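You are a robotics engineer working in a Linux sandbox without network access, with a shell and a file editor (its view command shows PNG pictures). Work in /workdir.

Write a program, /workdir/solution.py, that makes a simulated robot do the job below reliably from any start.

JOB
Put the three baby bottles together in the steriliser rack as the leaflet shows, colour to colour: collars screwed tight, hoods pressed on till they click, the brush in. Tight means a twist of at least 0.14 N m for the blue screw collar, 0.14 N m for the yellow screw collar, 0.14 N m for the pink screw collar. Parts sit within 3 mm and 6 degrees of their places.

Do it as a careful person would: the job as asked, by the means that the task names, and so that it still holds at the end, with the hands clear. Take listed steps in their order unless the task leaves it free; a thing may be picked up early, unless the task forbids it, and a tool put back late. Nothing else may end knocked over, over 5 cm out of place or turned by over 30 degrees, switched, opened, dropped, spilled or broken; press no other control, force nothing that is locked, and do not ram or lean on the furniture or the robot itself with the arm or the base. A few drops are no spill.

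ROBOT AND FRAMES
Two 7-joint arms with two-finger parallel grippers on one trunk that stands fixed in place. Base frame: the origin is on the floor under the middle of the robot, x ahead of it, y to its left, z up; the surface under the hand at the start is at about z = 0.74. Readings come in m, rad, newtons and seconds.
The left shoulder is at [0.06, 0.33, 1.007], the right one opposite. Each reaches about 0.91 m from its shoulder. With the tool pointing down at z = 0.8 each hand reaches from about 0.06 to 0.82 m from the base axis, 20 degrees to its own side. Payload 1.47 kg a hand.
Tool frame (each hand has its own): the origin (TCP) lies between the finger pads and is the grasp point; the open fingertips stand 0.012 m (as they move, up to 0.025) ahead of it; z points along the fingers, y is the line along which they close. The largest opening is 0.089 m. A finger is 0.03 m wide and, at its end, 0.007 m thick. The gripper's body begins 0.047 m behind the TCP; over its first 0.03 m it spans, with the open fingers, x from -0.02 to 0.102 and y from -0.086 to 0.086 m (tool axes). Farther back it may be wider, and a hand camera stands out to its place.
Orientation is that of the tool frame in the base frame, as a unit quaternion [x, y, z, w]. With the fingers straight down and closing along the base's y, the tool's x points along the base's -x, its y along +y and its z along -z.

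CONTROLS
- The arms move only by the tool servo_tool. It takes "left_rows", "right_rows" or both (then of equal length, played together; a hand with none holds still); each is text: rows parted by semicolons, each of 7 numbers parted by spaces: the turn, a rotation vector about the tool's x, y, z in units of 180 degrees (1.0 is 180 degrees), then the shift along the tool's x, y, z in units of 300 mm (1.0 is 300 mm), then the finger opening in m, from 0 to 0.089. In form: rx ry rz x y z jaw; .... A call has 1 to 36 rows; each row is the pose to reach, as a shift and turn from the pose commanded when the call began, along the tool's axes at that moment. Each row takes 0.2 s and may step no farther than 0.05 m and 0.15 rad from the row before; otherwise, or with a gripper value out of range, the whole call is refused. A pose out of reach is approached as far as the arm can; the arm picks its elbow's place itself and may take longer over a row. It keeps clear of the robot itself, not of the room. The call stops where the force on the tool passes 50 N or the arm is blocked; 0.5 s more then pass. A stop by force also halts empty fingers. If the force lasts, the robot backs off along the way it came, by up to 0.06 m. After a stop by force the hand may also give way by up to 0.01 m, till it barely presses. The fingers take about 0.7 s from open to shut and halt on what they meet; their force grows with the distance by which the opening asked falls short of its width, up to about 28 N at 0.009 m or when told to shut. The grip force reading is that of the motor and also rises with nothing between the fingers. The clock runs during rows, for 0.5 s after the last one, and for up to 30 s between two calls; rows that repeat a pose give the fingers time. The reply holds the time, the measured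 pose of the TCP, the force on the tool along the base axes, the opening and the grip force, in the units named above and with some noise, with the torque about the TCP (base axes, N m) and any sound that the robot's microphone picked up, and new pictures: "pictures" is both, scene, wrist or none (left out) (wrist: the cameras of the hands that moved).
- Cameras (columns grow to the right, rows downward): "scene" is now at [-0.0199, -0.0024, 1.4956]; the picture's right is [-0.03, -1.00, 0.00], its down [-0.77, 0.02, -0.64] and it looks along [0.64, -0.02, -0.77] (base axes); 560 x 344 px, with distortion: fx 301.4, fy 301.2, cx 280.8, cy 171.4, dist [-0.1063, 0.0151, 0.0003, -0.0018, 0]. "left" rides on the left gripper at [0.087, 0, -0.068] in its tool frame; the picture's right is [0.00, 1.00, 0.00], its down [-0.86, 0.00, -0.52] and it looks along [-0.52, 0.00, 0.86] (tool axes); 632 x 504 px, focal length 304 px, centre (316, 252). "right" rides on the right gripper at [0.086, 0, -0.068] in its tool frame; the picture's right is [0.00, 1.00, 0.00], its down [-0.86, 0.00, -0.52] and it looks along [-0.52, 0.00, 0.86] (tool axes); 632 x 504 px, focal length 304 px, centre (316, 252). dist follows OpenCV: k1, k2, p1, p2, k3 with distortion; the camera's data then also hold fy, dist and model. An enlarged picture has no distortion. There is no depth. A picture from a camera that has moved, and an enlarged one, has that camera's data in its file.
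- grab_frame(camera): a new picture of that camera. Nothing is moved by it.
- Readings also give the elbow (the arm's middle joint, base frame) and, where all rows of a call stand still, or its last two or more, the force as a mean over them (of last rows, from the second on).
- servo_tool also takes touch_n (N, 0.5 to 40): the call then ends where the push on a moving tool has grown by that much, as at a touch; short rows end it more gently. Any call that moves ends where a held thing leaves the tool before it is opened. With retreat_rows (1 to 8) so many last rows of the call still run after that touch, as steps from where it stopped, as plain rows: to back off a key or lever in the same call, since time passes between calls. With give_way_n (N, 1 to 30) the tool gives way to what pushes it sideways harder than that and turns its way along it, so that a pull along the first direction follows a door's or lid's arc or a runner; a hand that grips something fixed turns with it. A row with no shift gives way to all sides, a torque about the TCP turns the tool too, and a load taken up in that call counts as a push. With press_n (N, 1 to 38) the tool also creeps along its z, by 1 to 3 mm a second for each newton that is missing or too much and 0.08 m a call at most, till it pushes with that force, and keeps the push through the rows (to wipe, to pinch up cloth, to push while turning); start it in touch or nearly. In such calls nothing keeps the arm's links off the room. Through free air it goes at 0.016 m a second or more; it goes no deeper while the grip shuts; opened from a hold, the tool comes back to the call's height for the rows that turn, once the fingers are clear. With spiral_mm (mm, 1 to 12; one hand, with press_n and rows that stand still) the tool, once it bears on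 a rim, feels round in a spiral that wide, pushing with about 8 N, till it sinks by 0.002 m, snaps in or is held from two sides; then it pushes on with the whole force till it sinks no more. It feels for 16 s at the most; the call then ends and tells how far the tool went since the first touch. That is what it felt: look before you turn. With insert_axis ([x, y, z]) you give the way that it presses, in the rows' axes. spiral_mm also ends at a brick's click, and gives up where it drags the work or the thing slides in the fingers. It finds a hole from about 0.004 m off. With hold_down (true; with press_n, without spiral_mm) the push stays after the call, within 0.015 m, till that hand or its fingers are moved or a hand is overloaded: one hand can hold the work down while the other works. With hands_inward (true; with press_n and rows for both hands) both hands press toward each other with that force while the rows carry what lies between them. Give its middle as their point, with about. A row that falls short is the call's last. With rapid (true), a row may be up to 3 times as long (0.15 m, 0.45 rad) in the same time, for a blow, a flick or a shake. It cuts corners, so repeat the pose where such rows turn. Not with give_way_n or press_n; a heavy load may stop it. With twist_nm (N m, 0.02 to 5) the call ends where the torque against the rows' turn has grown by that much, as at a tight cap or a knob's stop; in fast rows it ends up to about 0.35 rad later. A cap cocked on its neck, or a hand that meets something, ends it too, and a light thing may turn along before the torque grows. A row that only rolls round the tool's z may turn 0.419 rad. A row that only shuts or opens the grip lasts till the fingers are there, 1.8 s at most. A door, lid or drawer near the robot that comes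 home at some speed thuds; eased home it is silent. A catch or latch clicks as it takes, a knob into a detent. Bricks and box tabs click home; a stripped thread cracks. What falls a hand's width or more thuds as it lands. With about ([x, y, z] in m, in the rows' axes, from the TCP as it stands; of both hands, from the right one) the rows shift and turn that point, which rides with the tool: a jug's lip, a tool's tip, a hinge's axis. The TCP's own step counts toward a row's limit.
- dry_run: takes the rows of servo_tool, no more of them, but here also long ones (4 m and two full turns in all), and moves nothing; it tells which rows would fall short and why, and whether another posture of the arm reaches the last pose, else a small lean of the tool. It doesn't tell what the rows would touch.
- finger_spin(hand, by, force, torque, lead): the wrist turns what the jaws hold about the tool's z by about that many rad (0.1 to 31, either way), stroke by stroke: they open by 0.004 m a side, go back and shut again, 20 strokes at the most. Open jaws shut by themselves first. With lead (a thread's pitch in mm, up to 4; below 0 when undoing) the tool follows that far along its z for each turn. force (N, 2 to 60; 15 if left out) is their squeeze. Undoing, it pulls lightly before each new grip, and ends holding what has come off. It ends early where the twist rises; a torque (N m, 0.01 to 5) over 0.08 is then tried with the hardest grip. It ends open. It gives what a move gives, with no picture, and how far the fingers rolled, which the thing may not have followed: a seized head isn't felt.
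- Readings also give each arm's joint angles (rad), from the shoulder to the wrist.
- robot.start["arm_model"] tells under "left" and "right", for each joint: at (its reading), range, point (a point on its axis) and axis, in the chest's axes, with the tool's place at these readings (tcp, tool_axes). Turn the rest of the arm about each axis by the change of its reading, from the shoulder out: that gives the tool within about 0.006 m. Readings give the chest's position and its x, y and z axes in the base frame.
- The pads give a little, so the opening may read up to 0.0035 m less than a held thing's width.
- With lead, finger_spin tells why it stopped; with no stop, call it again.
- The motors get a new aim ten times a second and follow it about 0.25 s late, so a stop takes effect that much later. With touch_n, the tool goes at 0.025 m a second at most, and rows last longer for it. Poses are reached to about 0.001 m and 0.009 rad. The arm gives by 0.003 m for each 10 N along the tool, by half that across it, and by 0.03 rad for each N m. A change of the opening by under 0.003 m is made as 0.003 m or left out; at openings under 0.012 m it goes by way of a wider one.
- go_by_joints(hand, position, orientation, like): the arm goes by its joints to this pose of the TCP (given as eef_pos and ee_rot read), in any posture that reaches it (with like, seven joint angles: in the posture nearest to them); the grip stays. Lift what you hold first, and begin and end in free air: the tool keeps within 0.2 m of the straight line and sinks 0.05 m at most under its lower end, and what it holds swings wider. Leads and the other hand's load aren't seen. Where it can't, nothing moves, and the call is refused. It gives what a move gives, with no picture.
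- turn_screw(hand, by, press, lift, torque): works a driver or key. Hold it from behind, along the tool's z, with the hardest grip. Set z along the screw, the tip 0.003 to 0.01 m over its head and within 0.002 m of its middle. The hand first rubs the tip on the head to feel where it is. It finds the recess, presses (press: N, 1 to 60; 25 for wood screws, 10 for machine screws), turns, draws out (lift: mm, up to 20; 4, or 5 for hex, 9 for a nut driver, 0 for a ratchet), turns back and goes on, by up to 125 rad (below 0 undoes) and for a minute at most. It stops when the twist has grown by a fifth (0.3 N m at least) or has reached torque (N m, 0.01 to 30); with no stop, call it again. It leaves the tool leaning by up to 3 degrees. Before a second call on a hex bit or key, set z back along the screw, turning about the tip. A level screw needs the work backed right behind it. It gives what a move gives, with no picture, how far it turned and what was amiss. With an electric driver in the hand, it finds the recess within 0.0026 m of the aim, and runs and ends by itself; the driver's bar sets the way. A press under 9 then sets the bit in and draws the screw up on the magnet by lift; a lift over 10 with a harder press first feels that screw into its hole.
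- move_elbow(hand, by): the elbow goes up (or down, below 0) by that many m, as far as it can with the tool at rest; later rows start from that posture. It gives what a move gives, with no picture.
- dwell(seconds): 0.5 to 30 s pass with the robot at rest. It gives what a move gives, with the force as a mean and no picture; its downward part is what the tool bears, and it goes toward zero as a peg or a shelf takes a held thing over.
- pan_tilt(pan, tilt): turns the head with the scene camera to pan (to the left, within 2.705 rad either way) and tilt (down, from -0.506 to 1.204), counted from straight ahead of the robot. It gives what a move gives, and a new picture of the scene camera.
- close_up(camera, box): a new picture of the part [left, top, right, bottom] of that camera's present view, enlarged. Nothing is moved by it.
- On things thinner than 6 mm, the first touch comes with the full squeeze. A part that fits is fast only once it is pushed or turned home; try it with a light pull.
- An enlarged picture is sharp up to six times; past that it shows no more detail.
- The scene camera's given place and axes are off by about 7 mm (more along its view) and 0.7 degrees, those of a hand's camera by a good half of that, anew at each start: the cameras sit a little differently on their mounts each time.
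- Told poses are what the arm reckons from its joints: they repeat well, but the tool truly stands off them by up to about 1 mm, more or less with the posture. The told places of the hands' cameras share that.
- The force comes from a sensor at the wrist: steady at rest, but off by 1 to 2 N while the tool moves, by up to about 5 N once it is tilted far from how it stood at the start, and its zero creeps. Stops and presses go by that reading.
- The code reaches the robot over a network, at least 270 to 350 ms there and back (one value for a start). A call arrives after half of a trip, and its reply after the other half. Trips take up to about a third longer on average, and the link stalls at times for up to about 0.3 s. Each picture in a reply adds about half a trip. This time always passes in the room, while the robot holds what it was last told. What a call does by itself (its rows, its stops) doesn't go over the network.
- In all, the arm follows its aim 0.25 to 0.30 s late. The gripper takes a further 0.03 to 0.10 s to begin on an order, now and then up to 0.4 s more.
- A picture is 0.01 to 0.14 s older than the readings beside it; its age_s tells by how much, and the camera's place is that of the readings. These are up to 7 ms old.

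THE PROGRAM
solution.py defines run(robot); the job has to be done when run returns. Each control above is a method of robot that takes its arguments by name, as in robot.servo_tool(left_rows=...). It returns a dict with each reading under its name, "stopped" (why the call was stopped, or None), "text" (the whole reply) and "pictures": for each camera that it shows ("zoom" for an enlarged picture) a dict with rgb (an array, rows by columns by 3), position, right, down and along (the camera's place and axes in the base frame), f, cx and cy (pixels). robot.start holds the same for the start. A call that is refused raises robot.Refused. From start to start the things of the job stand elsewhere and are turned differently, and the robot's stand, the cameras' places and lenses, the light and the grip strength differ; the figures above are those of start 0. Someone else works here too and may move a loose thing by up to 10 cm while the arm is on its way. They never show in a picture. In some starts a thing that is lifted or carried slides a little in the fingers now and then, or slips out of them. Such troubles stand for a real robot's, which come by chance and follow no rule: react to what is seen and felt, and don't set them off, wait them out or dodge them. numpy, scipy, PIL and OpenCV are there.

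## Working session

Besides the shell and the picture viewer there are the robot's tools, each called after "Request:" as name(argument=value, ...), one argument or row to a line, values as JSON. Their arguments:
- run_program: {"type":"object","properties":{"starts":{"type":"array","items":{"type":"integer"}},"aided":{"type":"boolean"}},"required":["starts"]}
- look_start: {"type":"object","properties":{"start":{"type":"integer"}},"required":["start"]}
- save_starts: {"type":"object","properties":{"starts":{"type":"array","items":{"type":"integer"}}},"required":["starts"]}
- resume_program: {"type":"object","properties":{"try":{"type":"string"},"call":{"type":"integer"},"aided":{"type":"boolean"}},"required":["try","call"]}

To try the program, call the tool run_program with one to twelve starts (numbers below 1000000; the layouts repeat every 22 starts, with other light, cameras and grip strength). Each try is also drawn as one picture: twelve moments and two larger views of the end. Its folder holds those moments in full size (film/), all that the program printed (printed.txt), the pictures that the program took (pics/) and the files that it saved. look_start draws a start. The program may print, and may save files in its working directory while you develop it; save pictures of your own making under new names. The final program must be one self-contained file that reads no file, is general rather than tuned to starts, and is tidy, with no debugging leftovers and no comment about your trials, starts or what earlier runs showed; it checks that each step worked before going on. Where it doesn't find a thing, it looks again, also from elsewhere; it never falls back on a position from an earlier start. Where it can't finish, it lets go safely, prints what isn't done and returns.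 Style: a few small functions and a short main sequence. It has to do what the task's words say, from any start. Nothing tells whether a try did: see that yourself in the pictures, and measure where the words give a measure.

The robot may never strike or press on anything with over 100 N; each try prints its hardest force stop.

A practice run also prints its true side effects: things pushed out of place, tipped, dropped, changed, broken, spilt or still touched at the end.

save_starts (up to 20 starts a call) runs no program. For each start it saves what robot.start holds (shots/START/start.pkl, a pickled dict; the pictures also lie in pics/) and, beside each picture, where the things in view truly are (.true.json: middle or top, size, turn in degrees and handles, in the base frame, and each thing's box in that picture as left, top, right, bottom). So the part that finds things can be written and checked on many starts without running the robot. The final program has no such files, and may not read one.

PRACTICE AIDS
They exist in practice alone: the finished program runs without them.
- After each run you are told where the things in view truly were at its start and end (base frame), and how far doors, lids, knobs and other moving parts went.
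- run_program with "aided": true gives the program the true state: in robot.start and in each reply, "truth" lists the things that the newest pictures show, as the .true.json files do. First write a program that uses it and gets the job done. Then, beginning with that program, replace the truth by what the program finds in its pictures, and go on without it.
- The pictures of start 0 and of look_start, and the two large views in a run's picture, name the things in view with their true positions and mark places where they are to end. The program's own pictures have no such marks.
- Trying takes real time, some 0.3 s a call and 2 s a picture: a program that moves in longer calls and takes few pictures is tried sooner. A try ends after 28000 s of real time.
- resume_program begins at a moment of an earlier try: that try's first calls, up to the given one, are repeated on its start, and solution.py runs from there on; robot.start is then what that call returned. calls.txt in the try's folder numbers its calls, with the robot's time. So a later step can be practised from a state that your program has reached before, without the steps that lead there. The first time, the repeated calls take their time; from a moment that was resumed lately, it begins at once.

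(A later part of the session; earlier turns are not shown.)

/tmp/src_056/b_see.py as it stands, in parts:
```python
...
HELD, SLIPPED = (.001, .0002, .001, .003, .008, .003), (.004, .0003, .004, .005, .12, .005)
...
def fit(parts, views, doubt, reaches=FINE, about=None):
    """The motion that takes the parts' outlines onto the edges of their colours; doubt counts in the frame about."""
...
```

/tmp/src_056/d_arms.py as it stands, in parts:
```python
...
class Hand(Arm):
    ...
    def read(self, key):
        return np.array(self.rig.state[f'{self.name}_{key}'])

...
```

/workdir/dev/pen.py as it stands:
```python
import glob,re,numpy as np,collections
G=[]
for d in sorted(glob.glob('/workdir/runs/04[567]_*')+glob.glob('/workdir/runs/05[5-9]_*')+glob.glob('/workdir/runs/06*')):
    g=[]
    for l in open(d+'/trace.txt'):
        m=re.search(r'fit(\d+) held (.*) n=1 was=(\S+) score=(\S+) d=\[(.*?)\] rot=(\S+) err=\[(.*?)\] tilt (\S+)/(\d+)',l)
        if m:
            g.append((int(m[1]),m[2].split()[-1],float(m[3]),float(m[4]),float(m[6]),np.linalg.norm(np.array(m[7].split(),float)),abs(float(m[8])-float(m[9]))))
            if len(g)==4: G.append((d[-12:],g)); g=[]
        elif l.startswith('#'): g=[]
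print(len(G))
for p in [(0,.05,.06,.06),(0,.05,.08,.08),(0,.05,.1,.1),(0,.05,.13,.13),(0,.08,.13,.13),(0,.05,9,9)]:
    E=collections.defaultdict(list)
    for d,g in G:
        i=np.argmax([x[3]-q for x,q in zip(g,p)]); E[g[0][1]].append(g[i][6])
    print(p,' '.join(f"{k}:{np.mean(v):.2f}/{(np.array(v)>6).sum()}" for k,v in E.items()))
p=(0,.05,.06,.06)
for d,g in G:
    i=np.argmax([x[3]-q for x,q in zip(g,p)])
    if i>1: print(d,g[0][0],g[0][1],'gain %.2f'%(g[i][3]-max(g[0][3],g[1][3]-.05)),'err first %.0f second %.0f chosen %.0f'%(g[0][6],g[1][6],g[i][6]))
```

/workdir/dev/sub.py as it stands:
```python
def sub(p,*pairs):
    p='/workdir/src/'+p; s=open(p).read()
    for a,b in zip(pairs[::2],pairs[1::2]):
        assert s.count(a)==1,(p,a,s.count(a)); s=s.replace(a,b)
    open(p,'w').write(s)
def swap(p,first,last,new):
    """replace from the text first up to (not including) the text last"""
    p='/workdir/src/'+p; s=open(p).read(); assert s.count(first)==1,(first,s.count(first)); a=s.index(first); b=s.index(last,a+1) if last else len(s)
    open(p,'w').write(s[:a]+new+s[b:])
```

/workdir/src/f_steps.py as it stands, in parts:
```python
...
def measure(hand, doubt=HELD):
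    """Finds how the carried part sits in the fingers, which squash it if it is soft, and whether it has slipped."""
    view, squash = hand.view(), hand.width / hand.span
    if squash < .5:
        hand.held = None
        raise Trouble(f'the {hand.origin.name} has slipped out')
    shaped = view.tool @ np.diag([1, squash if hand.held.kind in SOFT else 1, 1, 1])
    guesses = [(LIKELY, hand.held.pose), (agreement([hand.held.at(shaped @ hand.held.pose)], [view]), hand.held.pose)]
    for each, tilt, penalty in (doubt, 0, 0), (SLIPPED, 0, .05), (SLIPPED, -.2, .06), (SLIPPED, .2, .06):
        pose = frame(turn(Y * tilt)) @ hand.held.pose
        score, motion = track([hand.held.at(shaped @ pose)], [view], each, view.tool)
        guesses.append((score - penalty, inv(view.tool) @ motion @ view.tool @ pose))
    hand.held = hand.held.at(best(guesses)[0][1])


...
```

```bash
cd /workdir; cat >> dev/pen.py <<'E'
print()
for d,g in G:
    i=np.argmax([x[3]-q for x,q in zip(g,(0,.05,9,9))])
    if g[i][6]>6: print(d,g[0][0],g[0][1],' '.join('%.2f/%.0f'%(x[3],x[6]) for x in g))
E
python3 dev/pen.py | tail -18
```

```text
/046_start38 137 vent 0.70/0 0.80/6 0.76/2 0.81/6
/046_start43 149 teat 0.34/9 0.34/7 0.35/7 0.30/4
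/046_start43 154 teat 0.31/9 0.35/6 0.36/9 0.32/3
/055_start69 93 vent 0.60/6 0.60/6 0.58/7 0.63/5
/055_start69 113 vent 0.64/7 0.64/7 0.64/2 0.65/7
056_start107 117 vent 0.82/7 0.83/4 0.82/6 0.83/1
056_start107 122 vent 0.82/7 0.82/3 0.82/4 0.83/0
/056_start90 281 hood 0.66/16 0.66/15 0.60/2 0.66/15
/056_start90 286 hood 0.67/16 0.67/15 0.59/2 0.67/15
/056_start90 291 hood 0.65/16 0.65/16 0.60/2 0.66/16
/056_start90 296 hood 0.65/16 0.65/16 0.60/2 0.65/16
/056_start90 301 hood 0.65/16 0.65/16 0.60/2 0.65/16
/056_start90 306 hood 0.65/16 0.65/16 0.60/2 0.65/16
/056_start90 311 hood 0.66/16 0.65/16 0.60/2 0.65/16
/056_start90 316 hood 0.66/16 0.66/15 0.61/2 0.65/16
/056_start90 321 hood 0.65/16 0.65/16 0.59/2 0.65/16
/056_start90 326 hood 0.65/16 0.65/16 0.60/2 0.65/16
```

```bash
cd /workdir; python3 - <<'E'
exec(open('/workdir/dev/sub.py').read())
sub('f_steps.py','(SLIPPED, -.2, .06), (SLIPPED, .2, .06)','(SLIPPED, -.2, .13), (SLIPPED, .2, .13)')
E
src/build dev "MOST=10"
```

```text
1632 lines
```

Request:
run_program(
  starts=[108,109,110,111,112,113,114,115,116,117,118,119],
  aided=true,
)

```text
start 108: the program ran to its end; ended at 1355 s after 472 calls; force stops 0; side effects: none; picture: runs/058_start108/film.png
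truly, at the start (base frame, m): blue baby bottle middle [0.694, -0.04, 0.808], turned 155.0 degrees; vent tube middle [0.714, 0.415, 0.766], turned -167.0 degrees; rubber teat middle [0.797, 0.381, 0.767], turned -90.0 degrees; yellow baby bottle middle [0.69, 0.274, 0.808], turned -8.0 degrees; vent tube middle [0.639, 0.406, 0.766], turned -104.0 degrees; rubber teat middle [0.47, 0.23, 0.773], turned 158.0 degrees; pink baby bottle middle [0.647, -0.163, 0.808], turned -111.0 degrees; vent tube middle [0.425, -0.022, 0.754], turned -114.0 degrees; rubber teat middle [0.523, 0.468, 0.768], turned 163.0 degrees; teat brush middle [0.771, -0.322, 0.808], turned -13.0 degrees; blue screw collar middle [0.501, -0.238, 0.766], turned -74.0 degrees; blue bottle hood middle [0.69, 0.181, 0.773], turned 166.0 degrees; yellow screw collar middle [0.547, -0.36, 0.763], turned -170.0 degrees; yellow bottle hood middle [0.689, 0.043, 0.773], turned -166.0 degrees; pink screw collar middle [0.493, -0.135, 0.766], turned -33.0 degrees; pink bottle hood middle [0.545, 0.238, 0.773], turned 143.0 degrees
truly, at the end (base frame, m): blue baby bottle middle [0.544, 0.148, 0.816], turned 169.0 degrees; yellow baby bottle middle [0.544, 0.053, 0.816], turned -49.0 degrees; pink baby bottle middle [0.544, -0.042, 0.816], turned -100.0 degrees; teat brush middle [0.606, 0.006, 0.816], turned 15.0 degrees; blue screw collar middle [0.544, 0.148, 0.874], turned -48.0 degrees; blue bottle hood middle [0.544, 0.148, 0.904], turned 168.0 degrees; yellow screw collar middle [0.544, 0.053, 0.874], turned -61.0 degrees; yellow bottle hood middle [0.544, 0.053, 0.904], turned -157.0 degrees; pink screw collar middle [0.544, -0.042, 0.874], turned -13.0 degrees; pink bottle hood middle [0.544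, -0.042, 0.904], turned 161.0 degrees
Looking again: the teat is not where it was.
Looking again: the teat had to be moved first.
All done.
real 2345 s, sim 1355.2 s

start 109: the program ran to its end; ended at 1403 s after 479 calls; force stops 0; side effects: none; picture: runs/058_start109/film.png
truly, at the start (base frame, m): blue baby bottle middle [0.686, -0.207, 0.808], turned -104.0 degrees; vent tube middle [0.693, 0.313, 0.766], turned 9.0 degrees; rubber teat middle [0.453, 0.359, 0.767], turned 17.0 degrees; yellow baby bottle middle [0.719, 0.102, 0.808], turned -123.0 degrees; vent tube middle [0.467, 0.244, 0.759], turned -87.0 degrees; rubber teat middle [0.681, 0.238, 0.773], turned 49.0 degrees; pink baby bottle middle [0.743, -0.366, 0.808], turned -103.0 degrees; vent tube middle [0.425, 0.097, 0.758], turned 122.0 degrees; rubber teat middle [0.573, 0.168, 0.773], turned 67.0 degrees; teat brush middle [0.757, -0.136, 0.808], turned 28.0 degrees; blue screw collar middle [0.497, -0.323, 0.766], turned 13.0 degrees; blue bottle hood middle [0.768, 0.323, 0.773], turned 141.0 degrees; yellow screw collar middle [0.485, -0.428, 0.766], turned 25.0 degrees; yellow bottle hood middle [0.615, -0.433, 0.773], turned -102.0 degrees; pink screw collar middle [0.705, -0.028, 0.766], turned -40.0 degrees; pink bottle hood middle [0.776, 0.236, 0.773], turned -163.0 degrees
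truly, at the end (base frame, m): blue baby bottle middle [0.544, 0.049, 0.816], turned -88.0 degrees; yellow baby bottle middle [0.545, -0.046, 0.816], turned -149.0 degrees; pink baby bottle middle [0.544, -0.141, 0.816], turned -76.0 degrees; teat brush middle [0.606, -0.093, 0.816], turned 43.0 degrees; blue screw collar middle [0.544, 0.049, 0.874], turned 50.0 degrees; blue bottle hood middle [0.544, 0.049, 0.904], turned 118.0 degrees; yellow screw collar middle [0.545, -0.046, 0.874], turned 59.0 degrees; yellow bottle hood middle [0.545, -0.046, 0.904], turned -50.0 degrees; pink screw collar middle [0.544, -0.141, 0.874], turned -47.0 degrees; pink bottle hood middle [0.544, -0.141, 0.904], turned 174.0 degrees
Looking again: the part does not sit in its place.
All done.
real 2519 s, sim 1402.7 s

start 110: the program ran to its end; ended at 1344 s after 471 calls; force stops 0; side effects: none; picture: runs/058_start110/film.png
truly, at the start (base frame, m): blue baby bottle middle [0.625, -0.441, 0.768], turned 180.0 degrees; vent tube middle [0.739, 0.248, 0.766], turned 45.0 degrees; rubber teat middle [0.577, 0.398, 0.773], turned -179.0 degrees; yellow baby bottle middle [0.667, 0.245, 0.808], turned 89.0 degrees; vent tube middle [0.448, 0.022, 0.777], turned -136.0 degrees; rubber teat middle [0.655, 0.392, 0.773], turned 11.0 degrees; pink baby bottle middle [0.757, -0.279, 0.808], turned -118.0 degrees; vent tube middle [0.782, 0.475, 0.754], turned -56.0 degrees; rubber teat middle [0.464, 0.316, 0.773], turned 25.0 degrees; teat brush middle [0.643, -0.157, 0.808], turned -163.0 degrees; blue screw collar middle [0.462, -0.157, 0.766], turned 25.0 degrees; blue bottle hood middle [0.679, 0.161, 0.773], turned -109.0 degrees; yellow screw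 collar middle [0.493, -0.361, 0.762], turned 17.0 degrees; yellow bottle hood middle [0.602, -0.222, 0.773], turned 67.0 degrees; pink screw collar middle [0.448, -0.265, 0.764], turned 138.0 degrees; pink bottle hood middle [0.552, 0.326, 0.773], turned -2.0 degrees
truly, at the end (base frame, m): blue baby bottle middle [0.546, 0.148, 0.816], turned -28.0 degrees; yellow baby bottle middle [0.545, 0.053, 0.816], turned 60.0 degrees; pink baby bottle middle [0.544, -0.041, 0.816], turned -93.0 degrees; teat brush middle [0.606, 0.006, 0.816], turned -139.0 degrees; blue screw collar middle [0.546, 0.148, 0.874], turned 47.0 degrees; blue bottle hood middle [0.546, 0.148, 0.904], turned -106.0 degrees; yellow screw collar middle [0.545, 0.053, 0.874], turned 120.0 degrees; yellow bottle hood middle [0.545, 0.053, 0.904], turned 101.0 degrees; pink screw collar middle [0.544, -0.041, 0.874], turned 121.0 degrees; pink bottle hood middle [0.544, -0.041, 0.904], turned -28.0 degrees
Looking again: the part does not sit in its place.
All done.
real 2380 s, sim 1344.2 s

start 111: the program ran to its end; ended at 643 s after 213 calls; force stops 0; side effects: none; picture: runs/058_start111/film.png
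truly, at the start (base frame, m): blue baby bottle middle [0.681, -0.312, 0.808], turned 89.0 degrees; vent tube middle [0.553, 0.405, 0.766], turned -168.0 degrees; rubber teat middle [0.793, 0.352, 0.768], turned 4.0 degrees; yellow baby bottle middle [0.677, 0.178, 0.808], turned -173.0 degrees; vent tube middle [0.672, 0.414, 0.766], turned -51.0 degrees; rubber teat middle [0.414, 0.332, 0.752], turned -103.0 degrees; pink baby bottle middle [0.69, -0.046, 0.808], turned 170.0 degrees; vent tube middle [0.452, 0.02, 0.777], turned -169.0 degrees; rubber teat middle [0.626, 0.263, 0.773], turned -25.0 degrees; teat brush middle [0.823, -0.209, 0.796], turned 30.0 degrees; blue screw collar middle [0.501, -0.137, 0.766], turned 119.0 degrees; blue bottle hood middle [0.683, 0.042, 0.773], turned -148.0 degrees; yellow screw collar middle [0.464, -0.347, 0.762], turned -77.0 degrees; yellow bottle hood middle [0.614, -0.298, 0.773], turned -88.0 degrees; pink screw collar middle [0.616, -0.222, 0.766], turned 178.0 degrees; pink bottle hood middle [0.763, 0.434, 0.773], turned 176.0 degrees
truly, at the end (base frame, m): blue baby bottle middle [0.544, 0.148, 0.816], turned 139.0 degrees; vent tube middle [0.544, 0.148, 0.851], turned 127.0 degrees; rubber teat middle [0.485, -0.073, 0.764], turned 54.0 degrees; yellow baby bottle middle [0.544, 0.053, 0.816], turned 166.0 degrees; vent tube middle [0.544, -0.043, 0.851], turned -31.0 degrees; rubber teat middle [0.544, 0.148, 0.897], turned -1.0 degrees; pink baby bottle middle [0.544, -0.042, 0.816], turned 166.0 degrees; vent tube middle [0.544, 0.053, 0.851], turned 161.0 degrees; rubber teat middle [0.544, 0.053, 0.897], turned -52.0 degrees; teat brush middle [0.605, 0.006, 0.816], turned 55.0 degrees; blue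 screw collar middle [0.501, -0.138, 0.766], turned 120.0 degrees; blue bottle hood middle [0.683, 0.042, 0.773], turned -148.0 degrees; yellow screw collar middle [0.464, -0.347, 0.762], turned -77.0 degrees; yellow bottle hood middle [0.614, -0.298, 0.773], turned -88.0 degrees; pink screw collar middle [0.616, -0.222, 0.766], turned 178.0 degrees; pink bottle hood middle [0.763, 0.434, 0.773], turned 176.0 degrees
Looking again: the part does not sit in its place.
Looking again: there is no way to handle the teat.
Looking again: there is no way to handle the teat.
Looking again: there is no way to handle the teat.
Looking again: there is no way to handle the teat.
Not done: teat (pink), collar (yellow), collar (pink), collar (blue), screwing (yellow), screwing (pink), screwing (blue), hood (yellow), hood (pink), hood (blue), pressing (yellow), pressing (pink), pressing (blue)
real 994 s, sim 643.3 s

start 112: the program ran to its end; ended at 1476 s after 492 calls; force stops 0; side effects: none; picture: runs/058_start112/film.png
truly, at the start (base frame, m): blue baby bottle middle [0.689, -0.193, 0.808], turned -36.0 degrees; vent tube middle [0.649, 0.195, 0.766], turned -152.0 degrees; rubber teat middle [0.733, 0.28, 0.773], turned -160.0 degrees; yellow baby bottle middle [0.723, 0.193, 0.808], turned -90.0 degrees; vent tube middle [0.673, 0.339, 0.766], turned -145.0 degrees; rubber teat middle [0.439, 0.337, 0.767], turned -26.0 degrees; pink baby bottle middle [0.712, -0.37, 0.808], turned -145.0 degrees; vent tube middle [0.609, 0.409, 0.777], turned -6.0 degrees; rubber teat middle [0.722, -0.012, 0.773], turned 123.0 degrees; teat brush middle [0.757, -0.099, 0.808], turned -32.0 degrees; blue screw collar middle [0.446, -0.248, 0.763],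 turned -90.0 degrees; blue bottle hood middle [0.723, 0.093, 0.773], turned 90.0 degrees; yellow screw collar middle [0.463, -0.162, 0.766], turned 94.0 degrees; yellow bottle hood middle [0.443, -0.364, 0.769], turned 23.0 degrees; pink screw collar middle [0.443, -0.023, 0.762], turned -105.0 degrees; pink bottle hood middle [0.789, 0.356, 0.77], turned 171.0 degrees
truly, at the end (base frame, m): blue baby bottle middle [0.546, 0.1, 0.816], turned -15.0 degrees; vent tube middle [0.545, -0.09, 0.851], turned 158.0 degrees; yellow baby bottle middle [0.545, 0.005, 0.816], turned -126.0 degrees; pink baby bottle middle [0.544, -0.09, 0.816], turned -123.0 degrees; teat brush middle [0.606, -0.043, 0.816], turned -19.0 degrees; blue screw collar middle [0.546, 0.1, 0.874], turned 26.0 degrees; blue bottle hood middle [0.546, 0.1, 0.904], turned 103.0 degrees; yellow screw collar middle [0.545, 0.005, 0.874], turned 88.0 degrees; yellow bottle hood middle [0.545, 0.005, 0.904], turned 120.0 degrees; pink screw collar middle [0.544, -0.09, 0.874], turned -125.0 degrees; pink bottle hood middle [0.544, -0.09, 0.904], turned -120.0 degrees
Looking again: the part does not sit in its place.
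Looking again: the part does not sit in its place.
All done.
real 2581 s, sim 1476.2 s

start 113: the program ran to its end; ended at 1230 s after 436 calls; force stops 0; side effects: none; picture: runs/058_start113/film.png
truly, at the start (base frame, m): blue baby bottle middle [0.741, -0.156, 0.808], turned 77.0 degrees; vent tube middle [0.539, 0.443, 0.759], turned -166.0 degrees; rubber teat middle [0.638, 0.422, 0.773], turned -146.0 degrees; yellow baby bottle middle [0.603, 0.336, 0.808], turned -108.0 degrees; vent tube middle [0.549, 0.256, 0.766], turned 152.0 degrees; rubber teat middle [0.464, 0.214, 0.773], turned 76.0 degrees; pink baby bottle middle [0.751, -0.275, 0.808], turned 178.0 degrees; vent tube middle [0.466, 0.123, 0.759], turned -72.0 degrees; rubber teat middle [0.443, 0.032, 0.768], turned 138.0 degrees; teat brush middle [0.737, -0.333, 0.808], turned 10.0 degrees; blue screw collar middle [0.451, -0.268, 0.765], turned 135.0 degrees; blue bottle hood middle [0.693, 0.167, 0.773], turned -7.0 degrees; yellow screw collar middle [0.467, -0.136, 0.766], turned -54.0 degrees; yellow bottle hood middle [0.745, 0.038, 0.773], turned 117.0 degrees; pink screw collar middle [0.621, -0.233, 0.766], turned -114.0 degrees; pink bottle hood middle [0.72, 0.371, 0.773], turned -10.0 degrees
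truly, at the end (base frame, m): blue baby bottle middle [0.544, 0.148, 0.816], turned 105.0 degrees; yellow baby bottle middle [0.544, 0.053, 0.816], turned -148.0 degrees; pink baby bottle middle [0.544, -0.042, 0.816], turned -153.0 degrees; vent tube middle [0.545, -0.042, 0.851], turned -156.0 degrees; teat brush middle [0.606, 0.006, 0.816], turned -5.0 degrees; blue screw collar middle [0.544, 0.148, 0.874], turned -52.0 degrees; blue bottle hood middle [0.544, 0.148, 0.904], turned -6.0 degrees; yellow screw collar middle [0.544, 0.053, 0.874], turned -43.0 degrees; yellow bottle hood middle [0.544, 0.053, 0.904], turned 125.0 degrees; pink screw collar middle [0.544, -0.042, 0.874], turned -102.0 degrees; pink bottle hood middle [0.544, -0.042, 0.904], turned -42.0 degrees
All done.
real 2164 s, sim 1229.6 s

start 114: the program ran to its end; ended at 1325 s after 455 calls; force stops 0; side effects: none; picture: runs/058_start114/film.png
truly, at the start (base frame, m): blue baby bottle middle [0.728, -0.152, 0.808], turned 83.0 degrees; vent tube middle [0.538, 0.366, 0.766], turned 66.0 degrees; rubber teat middle [0.647, 0.366, 0.773], turned -4.0 degrees; yellow baby bottle middle [0.77, 0.381, 0.808], turned 27.0 degrees; vent tube middle [0.701, 0.216, 0.766], turned -113.0 degrees; rubber teat middle [0.439, 0.199, 0.767], turned 24.0 degrees; pink baby bottle middle [0.657, -0.302, 0.808], turned 123.0 degrees; vent tube middle [0.736, -0.041, 0.766], turned -128.0 degrees; rubber teat middle [0.465, -0.039, 0.773], turned 18.0 degrees; teat brush middle [0.736, -0.367, 0.808], turned -15.0 degrees; blue screw collar middle [0.539, -0.226, 0.766], turned -157.0 degrees; blue bottle hood middle [0.589, 0.283, 0.773], turned -50.0 degrees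; yellow screw collar middle [0.571, -0.361, 0.766], turned 23.0 degrees; yellow bottle hood middle [0.613, -0.175, 0.773], turned 93.0 degrees; pink screw collar middle [0.445, -0.234, 0.763], turned 2.0 degrees; pink bottle hood middle [0.691, 0.295, 0.773], turned 11.0 degrees
truly, at the end (base frame, m): blue baby bottle middle [0.544, 0.099, 0.816], turned 103.0 degrees; yellow baby bottle middle [0.544, 0.004, 0.816], turned -25.0 degrees; pink baby bottle middle [0.544, -0.091, 0.816], turned 156.0 degrees; teat brush middle [0.605, -0.043, 0.816], turned 16.0 degrees; blue screw collar middle [0.544, 0.099, 0.874], turned -129.0 degrees; blue bottle hood middle [0.544, 0.099, 0.904], turned -66.0 degrees; yellow screw collar middle [0.544, 0.004, 0.874], turned 55.0 degrees; yellow bottle hood middle [0.544, 0.004, 0.904], turned 115.0 degrees; pink screw collar middle [0.544, -0.091, 0.874], turned -1.0 degrees; pink bottle hood middle [0.544, -0.091, 0.904], turned -24.0 degrees
Looking again: the yellow hood is not where it was.
All done.
real 2331 s, sim 1325.0 s

start 115: the program ran to its end; ended at 1520 s after 519 calls; force stops 0; side effects: none; picture: runs/058_start115/film.png
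truly, at the start (base frame, m): blue baby bottle middle [0.711, -0.199, 0.808], turned 6.0 degrees; vent tube middle [0.53, 0.341, 0.766], turned 96.0 degrees; rubber teat middle [0.557, 0.274, 0.773], turned 3.0 degrees; yellow baby bottle middle [0.754, 0.32, 0.808], turned -170.0 degrees; vent tube middle [0.669, 0.351, 0.76], turned 17.0 degrees; rubber teat middle [0.438, 0.31, 0.767], turned 92.0 degrees; pink baby bottle middle [0.82, -0.32, 0.796], turned -59.0 degrees; vent tube middle [0.463, 0.207, 0.766], turned 4.0 degrees; rubber teat middle [0.606, 0.129, 0.773], turned -1.0 degrees; teat brush middle [0.755, -0.281, 0.808], turned -175.0 degrees; blue screw collar middle [0.554, -0.341, 0.766], turned 175.0 degrees; blue bottle hood middle [0.643, 0.217, 0.773], turned -165.0 degrees; yellow screw collar middle [0.445, -0.379, 0.763], turned -68.0 degrees; yellow bottle hood middle [0.634, -0.406, 0.773], turned 46.0 degrees; pink screw collar middle [0.446, -0.274, 0.763], turned -88.0 degrees; pink bottle hood middle [0.725, 0.065, 0.773], turned 9.0 degrees
truly, at the end (base frame, m): blue baby bottle middle [0.545, 0.048, 0.816], turned 22.0 degrees; yellow baby bottle middle [0.545, -0.047, 0.816], turned 140.0 degrees; vent tube middle [0.545, -0.142, 0.851], turned -85.0 degrees; pink baby bottle middle [0.544, -0.142, 0.816], turned -42.0 degrees; teat brush middle [0.605, -0.094, 0.816], turned -147.0 degrees; blue screw collar middle [0.545, 0.048, 0.874], turned -141.0 degrees; blue bottle hood middle [0.545, 0.048, 0.904], turned -178.0 degrees; yellow screw collar middle [0.545, -0.047, 0.874], turned -33.0 degrees; yellow bottle hood middle [0.545, -0.047, 0.904], turned 87.0 degrees; pink screw collar middle [0.544, -0.142, 0.874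], turned 9.0 degrees; pink bottle hood middle [0.544, -0.142, 0.904], turned -14.0 degrees
Looking again: the vent does not go in.
Looking again: the part does not sit in its place.
All done.
real 2744 s, sim 1519.5 s

start 116: the program ran to its end; ended at 1287 s after 449 calls; force stops 0; side effects: none; picture: runs/058_start116/film.png
truly, at the start (base frame, m): blue baby bottle middle [0.729, -0.141, 0.808], turned -111.0 degrees; vent tube middle [0.524, 0.413, 0.777], turned 41.0 degrees; rubber teat middle [0.724, 0.287, 0.773], turned 9.0 degrees; yellow baby bottle middle [0.603, 0.389, 0.808], turned 117.0 degrees; vent tube middle [0.663, 0.06, 0.766], turned 3.0 degrees; rubber teat middle [0.442, 0.307, 0.767], turned 174.0 degrees; pink baby bottle middle [0.699, -0.358, 0.808], turned 15.0 degrees; vent tube middle [0.655, 0.305, 0.766], turned 16.0 degrees; rubber teat middle [0.439, -0.044, 0.767], turned -108.0 degrees; teat brush middle [0.723, -0.077, 0.808], turned 90.0 degrees; blue screw collar middle [0.473, -0.343, 0.766], turned 76.0 degrees; blue bottle hood middle [0.649, 0.213, 0.773], turned 84.0 degrees; yellow screw collar middle [0.513, -0.221, 0.766], turned -36.0 degrees; yellow bottle hood middle [0.59, -0.31, 0.773], turned -149.0 degrees; pink screw collar middle [0.6, -0.407, 0.764], turned -161.0 degrees; pink bottle hood middle [0.733, 0.391, 0.773], turned 30.0 degrees
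truly, at the end (base frame, m): blue baby bottle middle [0.544, 0.099, 0.816], turned -84.0 degrees; vent tube middle [0.544, 0.003, 0.851], turned -35.0 degrees; yellow baby bottle middle [0.544, 0.003, 0.816], turned 65.0 degrees; pink baby bottle middle [0.544, -0.091, 0.816], turned 49.0 degrees; teat brush middle [0.605, -0.044, 0.816], turned 46.0 degrees; blue screw collar middle [0.544, 0.099, 0.874], turned 117.0 degrees; blue bottle hood middle [0.544, 0.099, 0.904], turned 81.0 degrees; yellow screw collar middle [0.544, 0.003, 0.874], turned -9.0 degrees; yellow bottle hood middle [0.544, 0.003, 0.904], turned -109.0 degrees; pink screw collar middle [0.544, -0.091, 0.874], turned -53.0 degrees; pink bottle hood middle [0.544, -0.091, 0.904], turned -27.0 degrees
All done.
real 2435 s, sim 1287.2 s

start 117: the program ran to its end; ended at 1332 s after 472 calls; force stops 0; side effects: none; picture: runs/058_start117/film.png
truly, at the start (base frame, m): blue baby bottle middle [0.727, -0.112, 0.808], turned -14.0 degrees; vent tube middle [0.706, 0.464, 0.766], turned 96.0 degrees; rubber teat middle [0.491, 0.338, 0.773], turned -165.0 degrees; yellow baby bottle middle [0.693, 0.088, 0.808], turned 15.0 degrees; vent tube middle [0.642, 0.311, 0.766], turned 127.0 degrees; rubber teat middle [0.569, 0.275, 0.773], turned 83.0 degrees; pink baby bottle middle [0.697, -0.246, 0.808], turned 79.0 degrees; vent tube middle [0.451, 0.074, 0.777], turned -28.0 degrees; rubber teat middle [0.681, 0.381, 0.773], turned 15.0 degrees; teat brush middle [0.723, 0.023, 0.808], turned 90.0 degrees; blue screw collar middle [0.469, -0.133, 0.766], turned 142.0 degrees; blue bottle hood middle [0.759, 0.384, 0.773], turned 32.0 degrees; yellow screw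 collar middle [0.516, -0.263, 0.766], turned 84.0 degrees; yellow bottle hood middle [0.609, -0.294, 0.773], turned 117.0 degrees; pink screw collar middle [0.608, -0.092, 0.766], turned 90.0 degrees; pink bottle hood middle [0.442, 0.19, 0.769], turned -2.0 degrees
truly, at the end (base frame, m): blue baby bottle middle [0.544, 0.198, 0.816], turned 17.0 degrees; yellow baby bottle middle [0.545, 0.103, 0.816], turned -8.0 degrees; pink baby bottle middle [0.544, 0.008, 0.816], turned 109.0 degrees; teat brush middle [0.607, 0.056, 0.816], turned 100.0 degrees; blue screw collar middle [0.544, 0.198, 0.874], turned 172.0 degrees; blue bottle hood middle [0.544, 0.198, 0.904], turned 25.0 degrees; yellow screw collar middle [0.545, 0.103, 0.874], turned 101.0 degrees; yellow bottle hood middle [0.545, 0.103, 0.904], turned -170.0 degrees; pink screw collar middle [0.544, 0.008, 0.874], turned 94.0 degrees; pink bottle hood middle [0.544, 0.008, 0.904], turned -81.0 degrees
Looking again: the pink hood had to be moved first.
All done.
real 2280 s, sim 1332.0 s

start 118: the program ran to its end; ended at 1348 s after 467 calls; force stops 0; side effects: none; picture: runs/058_start118/film.png
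truly, at the start (base frame, m): blue baby bottle middle [0.745, -0.152, 0.808], turned -18.0 degrees; vent tube middle [0.452, 0.393, 0.754], turned -119.0 degrees; rubber teat middle [0.676, 0.32, 0.773], turned -75.0 degrees; yellow baby bottle middle [0.678, 0.246, 0.808], turned 156.0 degrees; vent tube middle [0.745, 0.371, 0.766], turned -122.0 degrees; rubber teat middle [0.713, 0.119, 0.773], turned 9.0 degrees; pink baby bottle middle [0.758, -0.375, 0.808], turned 26.0 degrees; vent tube middle [0.748, 0.28, 0.766], turned 95.0 degrees; rubber teat middle [0.515, -0.033, 0.773], turned -88.0 degrees; teat brush middle [0.822, -0.241, 0.808], turned 100.0 degrees; blue screw collar middle [0.5, -0.256, 0.764], turned -72.0 degrees; blue bottle hood middle [0.789, 0.158, 0.773], turned 117.0 degrees; yellow screw collar middle [0.629, -0.369, 0.766], turned -121.0 degrees; yellow bottle hood middle [0.661, -0.246, 0.773], turned 24.0 degrees; pink screw collar middle [0.784, -0.023, 0.766], turned -146.0 degrees; pink bottle hood middle [0.573, 0.314, 0.773], turned -80.0 degrees
truly, at the end (base frame, m): blue baby bottle middle [0.593, 0.099, 0.816], turned 10.0 degrees; vent tube middle [0.593, -0.09, 0.851], turned 155.0 degrees; yellow baby bottle middle [0.593, 0.004, 0.816], turned 135.0 degrees; pink baby bottle middle [0.593, -0.091, 0.816], turned 54.0 degrees; teat brush middle [0.655, -0.043, 0.816], turned 134.0 degrees; blue screw collar middle [0.593, 0.099, 0.874], turned 41.0 degrees; blue bottle hood middle [0.593, 0.099, 0.904], turned 98.0 degrees; yellow screw collar middle [0.593, 0.004, 0.874], turned -86.0 degrees; yellow bottle hood middle [0.593, 0.004, 0.904], turned 42.0 degrees; pink screw collar middle [0.593, -0.091, 0.874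], turned -151.0 degrees; pink bottle hood middle [0.593, -0.091, 0.904], turned -42.0 degrees
Looking again: the blue hood is not where it was.
All done.
real 2451 s, sim 1347.9 s

start 119: the program ran to its end; ended at 1340 s after 458 calls; force stops 0; side effects: none; picture: runs/058_start119/film.png
truly, at the start (base frame, m): blue baby bottle middle [0.702, -0.22, 0.808], turned 27.0 degrees; vent tube middle [0.742, 0.43, 0.766], turned -78.0 degrees; rubber teat middle [0.615, 0.418, 0.773], turned 111.0 degrees; yellow baby bottle middle [0.712, 0.285, 0.808], turned 86.0 degrees; vent tube middle [0.57, 0.564, 0.777], turned 3.0 degrees; rubber teat middle [0.728, 0.533, 0.773], turned -34.0 degrees; pink baby bottle middle [0.752, -0.133, 0.808], turned -166.0 degrees; vent tube middle [0.696, 0.354, 0.766], turned -107.0 degrees; rubber teat middle [0.461, 0.19, 0.773], turned -21.0 degrees; teat brush middle [0.708, 0.035, 0.808], turned 20.0 degrees; blue screw collar middle [0.464, -0.113, 0.766], turned -123.0 degrees; blue bottle hood middle [0.739, 0.185, 0.773], turned 24.0 degrees; yellow screw collar middle [0.476, -0.217, 0.766], turned 50.0 degrees; yellow bottle hood middle [0.623, -0.122, 0.773], turned 90.0 degrees; pink screw collar middle [0.589, -0.217, 0.766], turned -52.0 degrees; pink bottle hood middle [0.649, 0.536, 0.773], turned 139.0 degrees
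truly, at the end (base frame, m): blue baby bottle middle [0.545, 0.247, 0.816], turned 73.0 degrees; yellow baby bottle middle [0.545, 0.152, 0.816], turned 61.0 degrees; pink baby bottle middle [0.545, 0.057, 0.816], turned -158.0 degrees; teat brush middle [0.607, 0.105, 0.816], turned 35.0 degrees; blue screw collar middle [0.545, 0.247, 0.874], turned -90.0 degrees; blue bottle hood middle [0.545, 0.247, 0.904], turned 37.0 degrees; yellow screw collar middle [0.545, 0.152, 0.874], turned 118.0 degrees; yellow bottle hood middle [0.545, 0.152, 0.904], turned 123.0 degrees; pink screw collar middle [0.545, 0.057, 0.874], turned -27.0 degrees; pink bottle hood middle [0.545, 0.057, 0.904], turned 91.0 degrees
Looking again: stopped (left hand): the held thing left the tool; the commanded pose is now the measured one.
All done.
real 2515 s, sim 1339.6 s
```

```bash
cd /workdir; ./sm 058 | grep -v "^real\|^All done\|^Looking"; (echo "import glob;RUNS=sorted(glob.glob('/workdir/runs/058*'))"; cat dev/screws.py)|src/py; grep -n "== " runs/058_start111/trace.txt | tail -8
```

```text
--- runs/058_start108 refused 0 offposture 0 OOR 0
#166 TROUBLE the teat is not where it was
#188 TROUBLE the teat had to be moved first
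--- runs/058_start109 refused 0 offposture 0 OOR 0
#117 TROUBLE the part does not sit in its place
--- runs/058_start110 refused 1 offposture 0 OOR 0
#142 TROUBLE the part does not sit in its place
--- runs/058_start111 refused 0 offposture 0 OOR 0
#165 TROUBLE the part does not sit in its place
#187 TROUBLE there is no way to handle the teat
#195 TROUBLE there is no way to handle the teat
#203 TROUBLE there is no way to handle the teat
#211 TROUBLE there is no way to handle the teat
Not done: teat (pink), collar (yellow), collar (pink), collar (blue), screwing (yellow), screwing (pink), screwing (blue), hood (yellow), hood (pink), hood (blue), pressing (yellow), pressing (pink), pressing (blue)
--- runs/058_start112 refused 1 offposture 0 OOR 0
#114 TROUBLE the part does not sit in its place
#161 TROUBLE the part does not sit in its place
--- runs/058_start113 refused 0 offposture 0 OOR 0
--- runs/058_start114 refused 0 offposture 0 OOR 0
#375 TROUBLE the yellow hood is not where it was
--- runs/058_start115 refused 0 offposture 0 OOR 0
#126 TROUBLE the vent does not go in
#216 TROUBLE the part does not sit in its place
--- runs/058_start116 refused 0 offposture 0 OOR 0
--- runs/058_start117 refused 1 offposture 0 OOR 0
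#346 TROUBLE the pink hood had to be moved first
--- runs/058_start118 refused 0 offposture 0 OOR 0
#415 TROUBLE the blue hood is not where it was
--- runs/058_start119 refused 1 offposture 1 OOR 0
#120 TROUBLE stopped (left hand): the held thing left the tool; the commanded pose is now the measured one
058_start108 20 y 701 M0.23 F0.9 7:55 | p 701 M0.26 F0.9 7:62 | b 704 M0.24 F0.8 7:54
058_start109 21 y 720 M0.25 F0.7 7:69 | p 703 M0.26 F0.5 7:55 | b 708 M0.25 F0.9 7:55
058_start110 0 y 703 M0.23 F0.6 7:56 | p 705 M0.69 F0.9 7:52 | b 710 M0.76 F0.3 7:59
058_start111 1 
058_start112 2 y 708 M0.26 F0.5 7:66 | p 699 M0.25 F0.8 7:50 | b 712 M0.26 F1.1 7:64
058_start113 3 y 709 M0.23 F0.4 7:61 | p 708 M0.71 F0.5 7:57 | b 701 M0.24 F0.5 7:52
058_start114 4 y 708 M0.25 F0.5 7:60 | p 703 M0.24 F0.5 7:56 | b 710 M0.24 F0.7 7:60
058_start115 5 y 699 M0.26 F0.6 7:50 | p 709 M0.58 F0.5 7:56 | b 702 M0.22 F0.8 7:52
058_start116 6 y 705 M0.22 F0.4 7:62 | p 706 M0.23 F0.5 7:59 | b 716 M0.41 F0.5 7:63
058_start117 7 y 709 M0.25 F0.6 7:72 | p 708 M0.24 F0.6 7:59 | b 67 M-0.01 F1.4  | b 706 M0.23 F0.8 7:61
058_start118 8 y 703 M0.23 F0.5 7:55 | p 705 M0.26 F0.8 7:55 | b 713 M0.23 F0.6 7:68
058_start119 9 y 708 M0.24 F0.5 7:59 | p 705 M0.22 F0.7 7:61 | b 712 M0.36 F0.7 7:59
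[ 67.2858 275.6352 483.9845 699.1431 703.0696 705.9542 708.9337 719.7587]
263:    == vent blue #115 t=347.1 real=562
309:    == teat yellow #137 t=403.5 real=626
344:    == teat pink #151 t=439.7 real=691
412:    == teat blue #172 t=497.5 real=788
448:    == teat pink #187 t=540.4 real=842
479:    == teat pink #195 t=564.6 real=884
510:    == teat pink #203 t=597.4 real=937
541:    == teat pink #211 t=629.8 real=984
```

View /workdir/runs/058_start111/film.png

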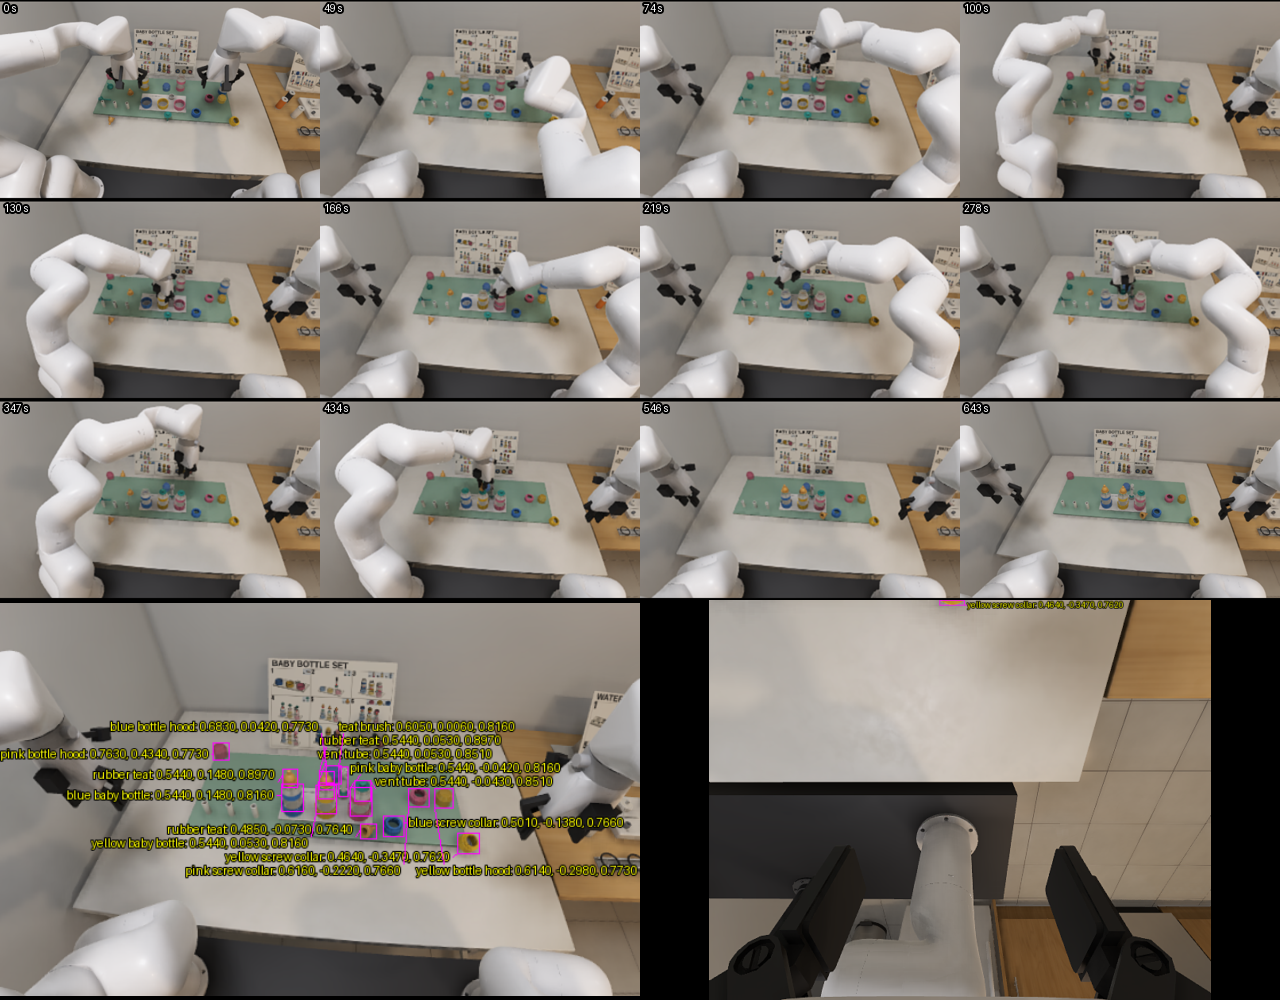

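```bash
cd /workdir; ./t3 058_start111 151 166 170; grep -A12 "survey #187\|survey #172" runs/058_start111/trace.txt | grep -v "^#"| cut -c1-150 | head -30; src/py <<'E'
import re
L=[int(m[1]) for m in re.finditer(r'fit(\d+) ',''.join(l for l in open('/workdir/runs/058_start111/trace.txt').readlines()[344:385]))]
print(L)
E
```

```text
#151 {pic,l8} p=[0.5428,0.054,1.0431] F=[-0.1,-0.6,-0.8] w=0.04 
 fit147 teat n=1 was=0.61 score=0.64 d=[ 0. -0.7 -0.2] rot=0.1 err=[-1.1 0.1 -0.2] tilt 0.1/0
 fit148 teat n=1 was=0.61 score=0.65 d=[ 1.1 -1.5 2.6] rot=1.5 err=[ 0. -0.6 2.6] tilt 1.5/0
 == teat pink #151
 way left cost=2.1 w=0.030 slant=45 tilt=23 p=[0.791 0.3549 0.7832]
#152 go_by {left} p=[0.7773,0.3834,0.8963] F=[-0.2,-1.2,-1.1] w=0.04 
#153 {pic,l2} p=[0.7776,0.3828,0.8971] F=[0.1,-1.2,-0.9] w=0.04 
 fit149 teat n=1 was=0.36 score=0.82 d=[ 1.6 0.4 -0.1] rot=1.2 err=[-0.5 -0.9 0.7] tilt 31.4/29
#154 {pic,l3,T6} p=[0.7861,0.3707,0.8255] F=[-0.2,-1.3,-1.0] w=0.04 
 fit150 teat n=2 was=0.81 score=0.85 d=[ 0.2 -0.3 -0.9] rot=0.2 err=[-0.3 -1.2 -0.2] tilt 31.1/29
#155 {l2,T6} p=[0.7927,0.355,0.7829] F=[-0.2,-1.3,-0.8] w=0.04 
#156 {l1} p=[0.7928,0.3552,0.783] F=[0.1,-0.8,-0.3] w=0.0211 
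#157 {pic,l4} p=[0.7931,0.3543,0.8329] F=[-0.4,-1.3,-1.4] w=0.0208 
 fit151 held teat n=1 was=0.65 score=0.74 d=[-0.6 0.1 -0.5] rot=2.6 err=[-0.4 -1.1 0.1] tilt 33.5/31
 way left cost=1.0 w=0.030 slant=48 tilt=48 p=[ 0.5486 -0.0335 0.9103]
#158 {l2} p=[0.7749,0.3517,0.882] F=[-0.5,-1.3,-1.2] w=0.0208 
#159 go_by {left} p=[0.5684,-0.0075,0.9933] F=[0.1,-0.9,-1.2] w=0.0208 
#160 {pic,l2} p=[0.5687,-0.007,0.9933] F=[0.0,-0.8,-1.4] w=0.0208 
 fit155 held teat n=1 was=0.54 score=0.57 d=[ 0.6 0.5 -0.3] rot=0.1 err=[-0.6 -0.1 -0.3] tilt 0.2/3
 fit159 yellow bottle n=1 was=0.33 score=0.78 d=[4.6 0.1 2.2] rot=0.0 err=[3.6 0.9 2.2] tilt 0.0/0
#161 {pic,l3,T6} p=[0.5495,-0.0365,0.9336] F=[-0.3,-0.8,-1.4] w=0.0208 
 fit160 held teat n=1 was=0.46 score=0.47 d=[ 0.6 0.7 -0.6] rot=0.0 err=[ 0.8 0.1 -0.6] tilt 0.2/3
 fit164 yellow bottle n=2 was=0.55 score=0.74 d=[-1. 1.2 0.9] rot=0.0 err=[1.6 0.2 0.9] tilt 0.0/0
#162 {l1,T6} p=[0.5447,-0.0428,0.9352] F=[-0.4,-0.7,-1.3] w=0.0208 
#163 {l1,T6} p=[0.5446,-0.0427,0.924] F=[-0.6,-1.1,-0.1] w=0.0208 stopped in row 1: TOUCH
#164 {l1} p=[0.5446,-0.0426,0.9239] F=[-0.2,-0.7,-1.2] w=0.04 
#165 {pic,l7} p=[0.5751,-0.002,1.0255] F=[-0.5,-0.7,-1.2] w=0.04 
 fit165 teat n=1 was=0.00 score=0.00 d=[0. 0. 0.] rot=0.0 err=[ -0.4 -96.6 0. ] tilt 0.0/0
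 fit166 teat n=1 was=0.00 score=0.00 d=[0. 0. 0.] rot=0.0 err=[ -0.4 -96.6 0. ] tilt 0.0/0
 fit167 vent n=1 was=0.72 score=0.84 d=[1. 1.1 1.7] rot=0.1 err=[0.6 0.4 1.7] tilt 0.1/0
 fit168 vent n=1 was=0.72 score=0.86 d=[2.6 2.8 3.2] rot=1.7 err=[2.2 2.2 3.2] tilt 1.7/0
 TROUBLE the part does not sit in its place
#166 go_by {left} p=[0.2992,0.4646,1.0602] F=[-0.3,-1.0,-0.6] w=0.04 
    survey #172 rack [0.5421 0.0527 0.76  ] 8 loose; 8 done
      yellow hood [ 0.6144 -0.2972  0.7739] tilt 0
      pink hood [0.7614 0.433  0.7736] tilt 0
      blue hood [0.6814 0.0425 0.7744] tilt 0
      pink collar [ 0.6163 -0.2213  0.7671] tilt 0
      yellow collar [ 0.4644 -0.347   0.7632] tilt 19
      teat [0.4131 0.3322 0.754 ] tilt 109
      blue collar [ 0.5012 -0.1381  0.7668] tilt 0
      teat [ 0.4845 -0.0725  0.7663] tilt 109
    == teat blue #172 t=497.5 real=788
      way left cost=5.1 w=0.030 slant=97 tilt=12 p=[0.405  0.3334 0.7732] q=[ 0.04 -0.03 -0.01  2.86  0.25  0.11 -0.37]
[149, 150, 151, 152, 153, 154, 155, 156, 157, 158, 159, 160, 161, 162, 163, 164, 165, 166, 167, 168]
```

```bash
cd /workdir; cat > dev/teats.py <<'E'
import glob,re,numpy as np,os
rows=[]
for d in sorted(sum((glob.glob('/workdir/runs/'+p) for p in PATS),[])):
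    L=open(d+'/trace.txt').read().split('\n'); starts=[i for i,l in enumerate(L) if l.startswith('    == ')]+[len(L)]
    for a,b in zip(starts,starts[1:]):
        if '== %s'%KIND not in L[a]: continue
        B=L[a:b]; tr=[i for i,l in enumerate(B) if 'TROUBLE' in l]; trouble=B[tr[0]].split('TROUBLE')[1] if tr else ''
        B=B[:tr[0]] if tr else B
        W=[(i,l) for i,l in enumerate(B) if ' way ' in l and 'cost' in l]
        if len(W)<2 or 'moved first' in trouble: continue
        i,w=W[1]; slant=int(re.search(r'slant=(\d+)',w)[1]); gz=float(re.search(r'p=\[(.*?)\]',w)[1].split()[2]); span=float(re.search(r'w=(\S+)',w)[1])
        C=[l for l in B[i:] if l.startswith('#')]; k=[j for j,l in enumerate(C) if float(re.search(r' g=(\S+)',l)[1])<2 and float(re.search(r' w=(\S+)',l)[1])>span+.005]
        if not k: rows.append((slant,d[-12:],L[a].split()[3],span,0,0,0,'',trouble)); continue
        l=C[k[0]-1]; z=eval(re.search(r'p=(\[.*?\])',l)[1])[2]; width=float(re.search(r' w=(\S+)',l)[1])
        h=[x for x in B if 'held' in x and 'tilt' in x]; tt=h[-4].split('tilt')[-1] if len(h)>=4 else ''
        rows.append((slant,d[-12:],L[a].split()[3],span,width,(z-gz)*1000,k[0],tt,trouble))
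import collections
S=collections.defaultdict(lambda:[0,0])
for r in rows:
    key=(r[3],min(r[0]//15*15,90),'short' if r[5]>6 else 'home'); S[key][0]+=1; S[key][1]+=bool(r[8])
for k in sorted(S): print(k,S[k])
for r in sorted(rows):
    if r[8] or r[0]>SHOW: print(r[0],r[1],r[2],'w%.1f short %.1f'%(r[4]*1000,r[5]),r[6],r[7],r[8][:40])
E
(echo "PATS=['04[567]_*','05[568]_*'];KIND='teat';SHOW=35"; cat dev/teats.py) | python3
```

```text
(0.03, 0, 'home') [2, 0]
(0.03, 0, 'short') [74, 0]
(0.03, 15, 'home') [2, 1]
(0.03, 15, 'short') [15, 1]
(0.03, 30, 'short') [9, 0]
(0.03, 45, 'short') [3, 2]
(0.03, 90, 'short') [4, 1]
15 056_start107 #169 w0.0 short 0.0 0   stopped in row 2 (left hand): the held 
15 058_start115 #202 w20.9 short 13.3 6  0.5/0  the part does not sit in its place
43 056_start104 #182 w21.1 short 13.4 6  0.2/2 
46 /055_start86 #167 w20.7 short 13.1 6  0.2/3 
46 /056_start89 #149 w20.7 short 14.0 6  0.1/4  the part does not sit in its place
48 058_start111 #151 w20.8 short 13.7 6  0.2/3  the part does not sit in its place
99 056_start107 #186 w20.8 short 12.8 6  0.6/3 
100 058_start111 #172 w20.8 short 12.0 6  0.5/2 
101 /056_start89 #184 w20.7 short 12.7 7  0.1/3  the part does not sit in its place
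101 056_start100 #163 w20.8 short 12.3 7  0.3/3 
```

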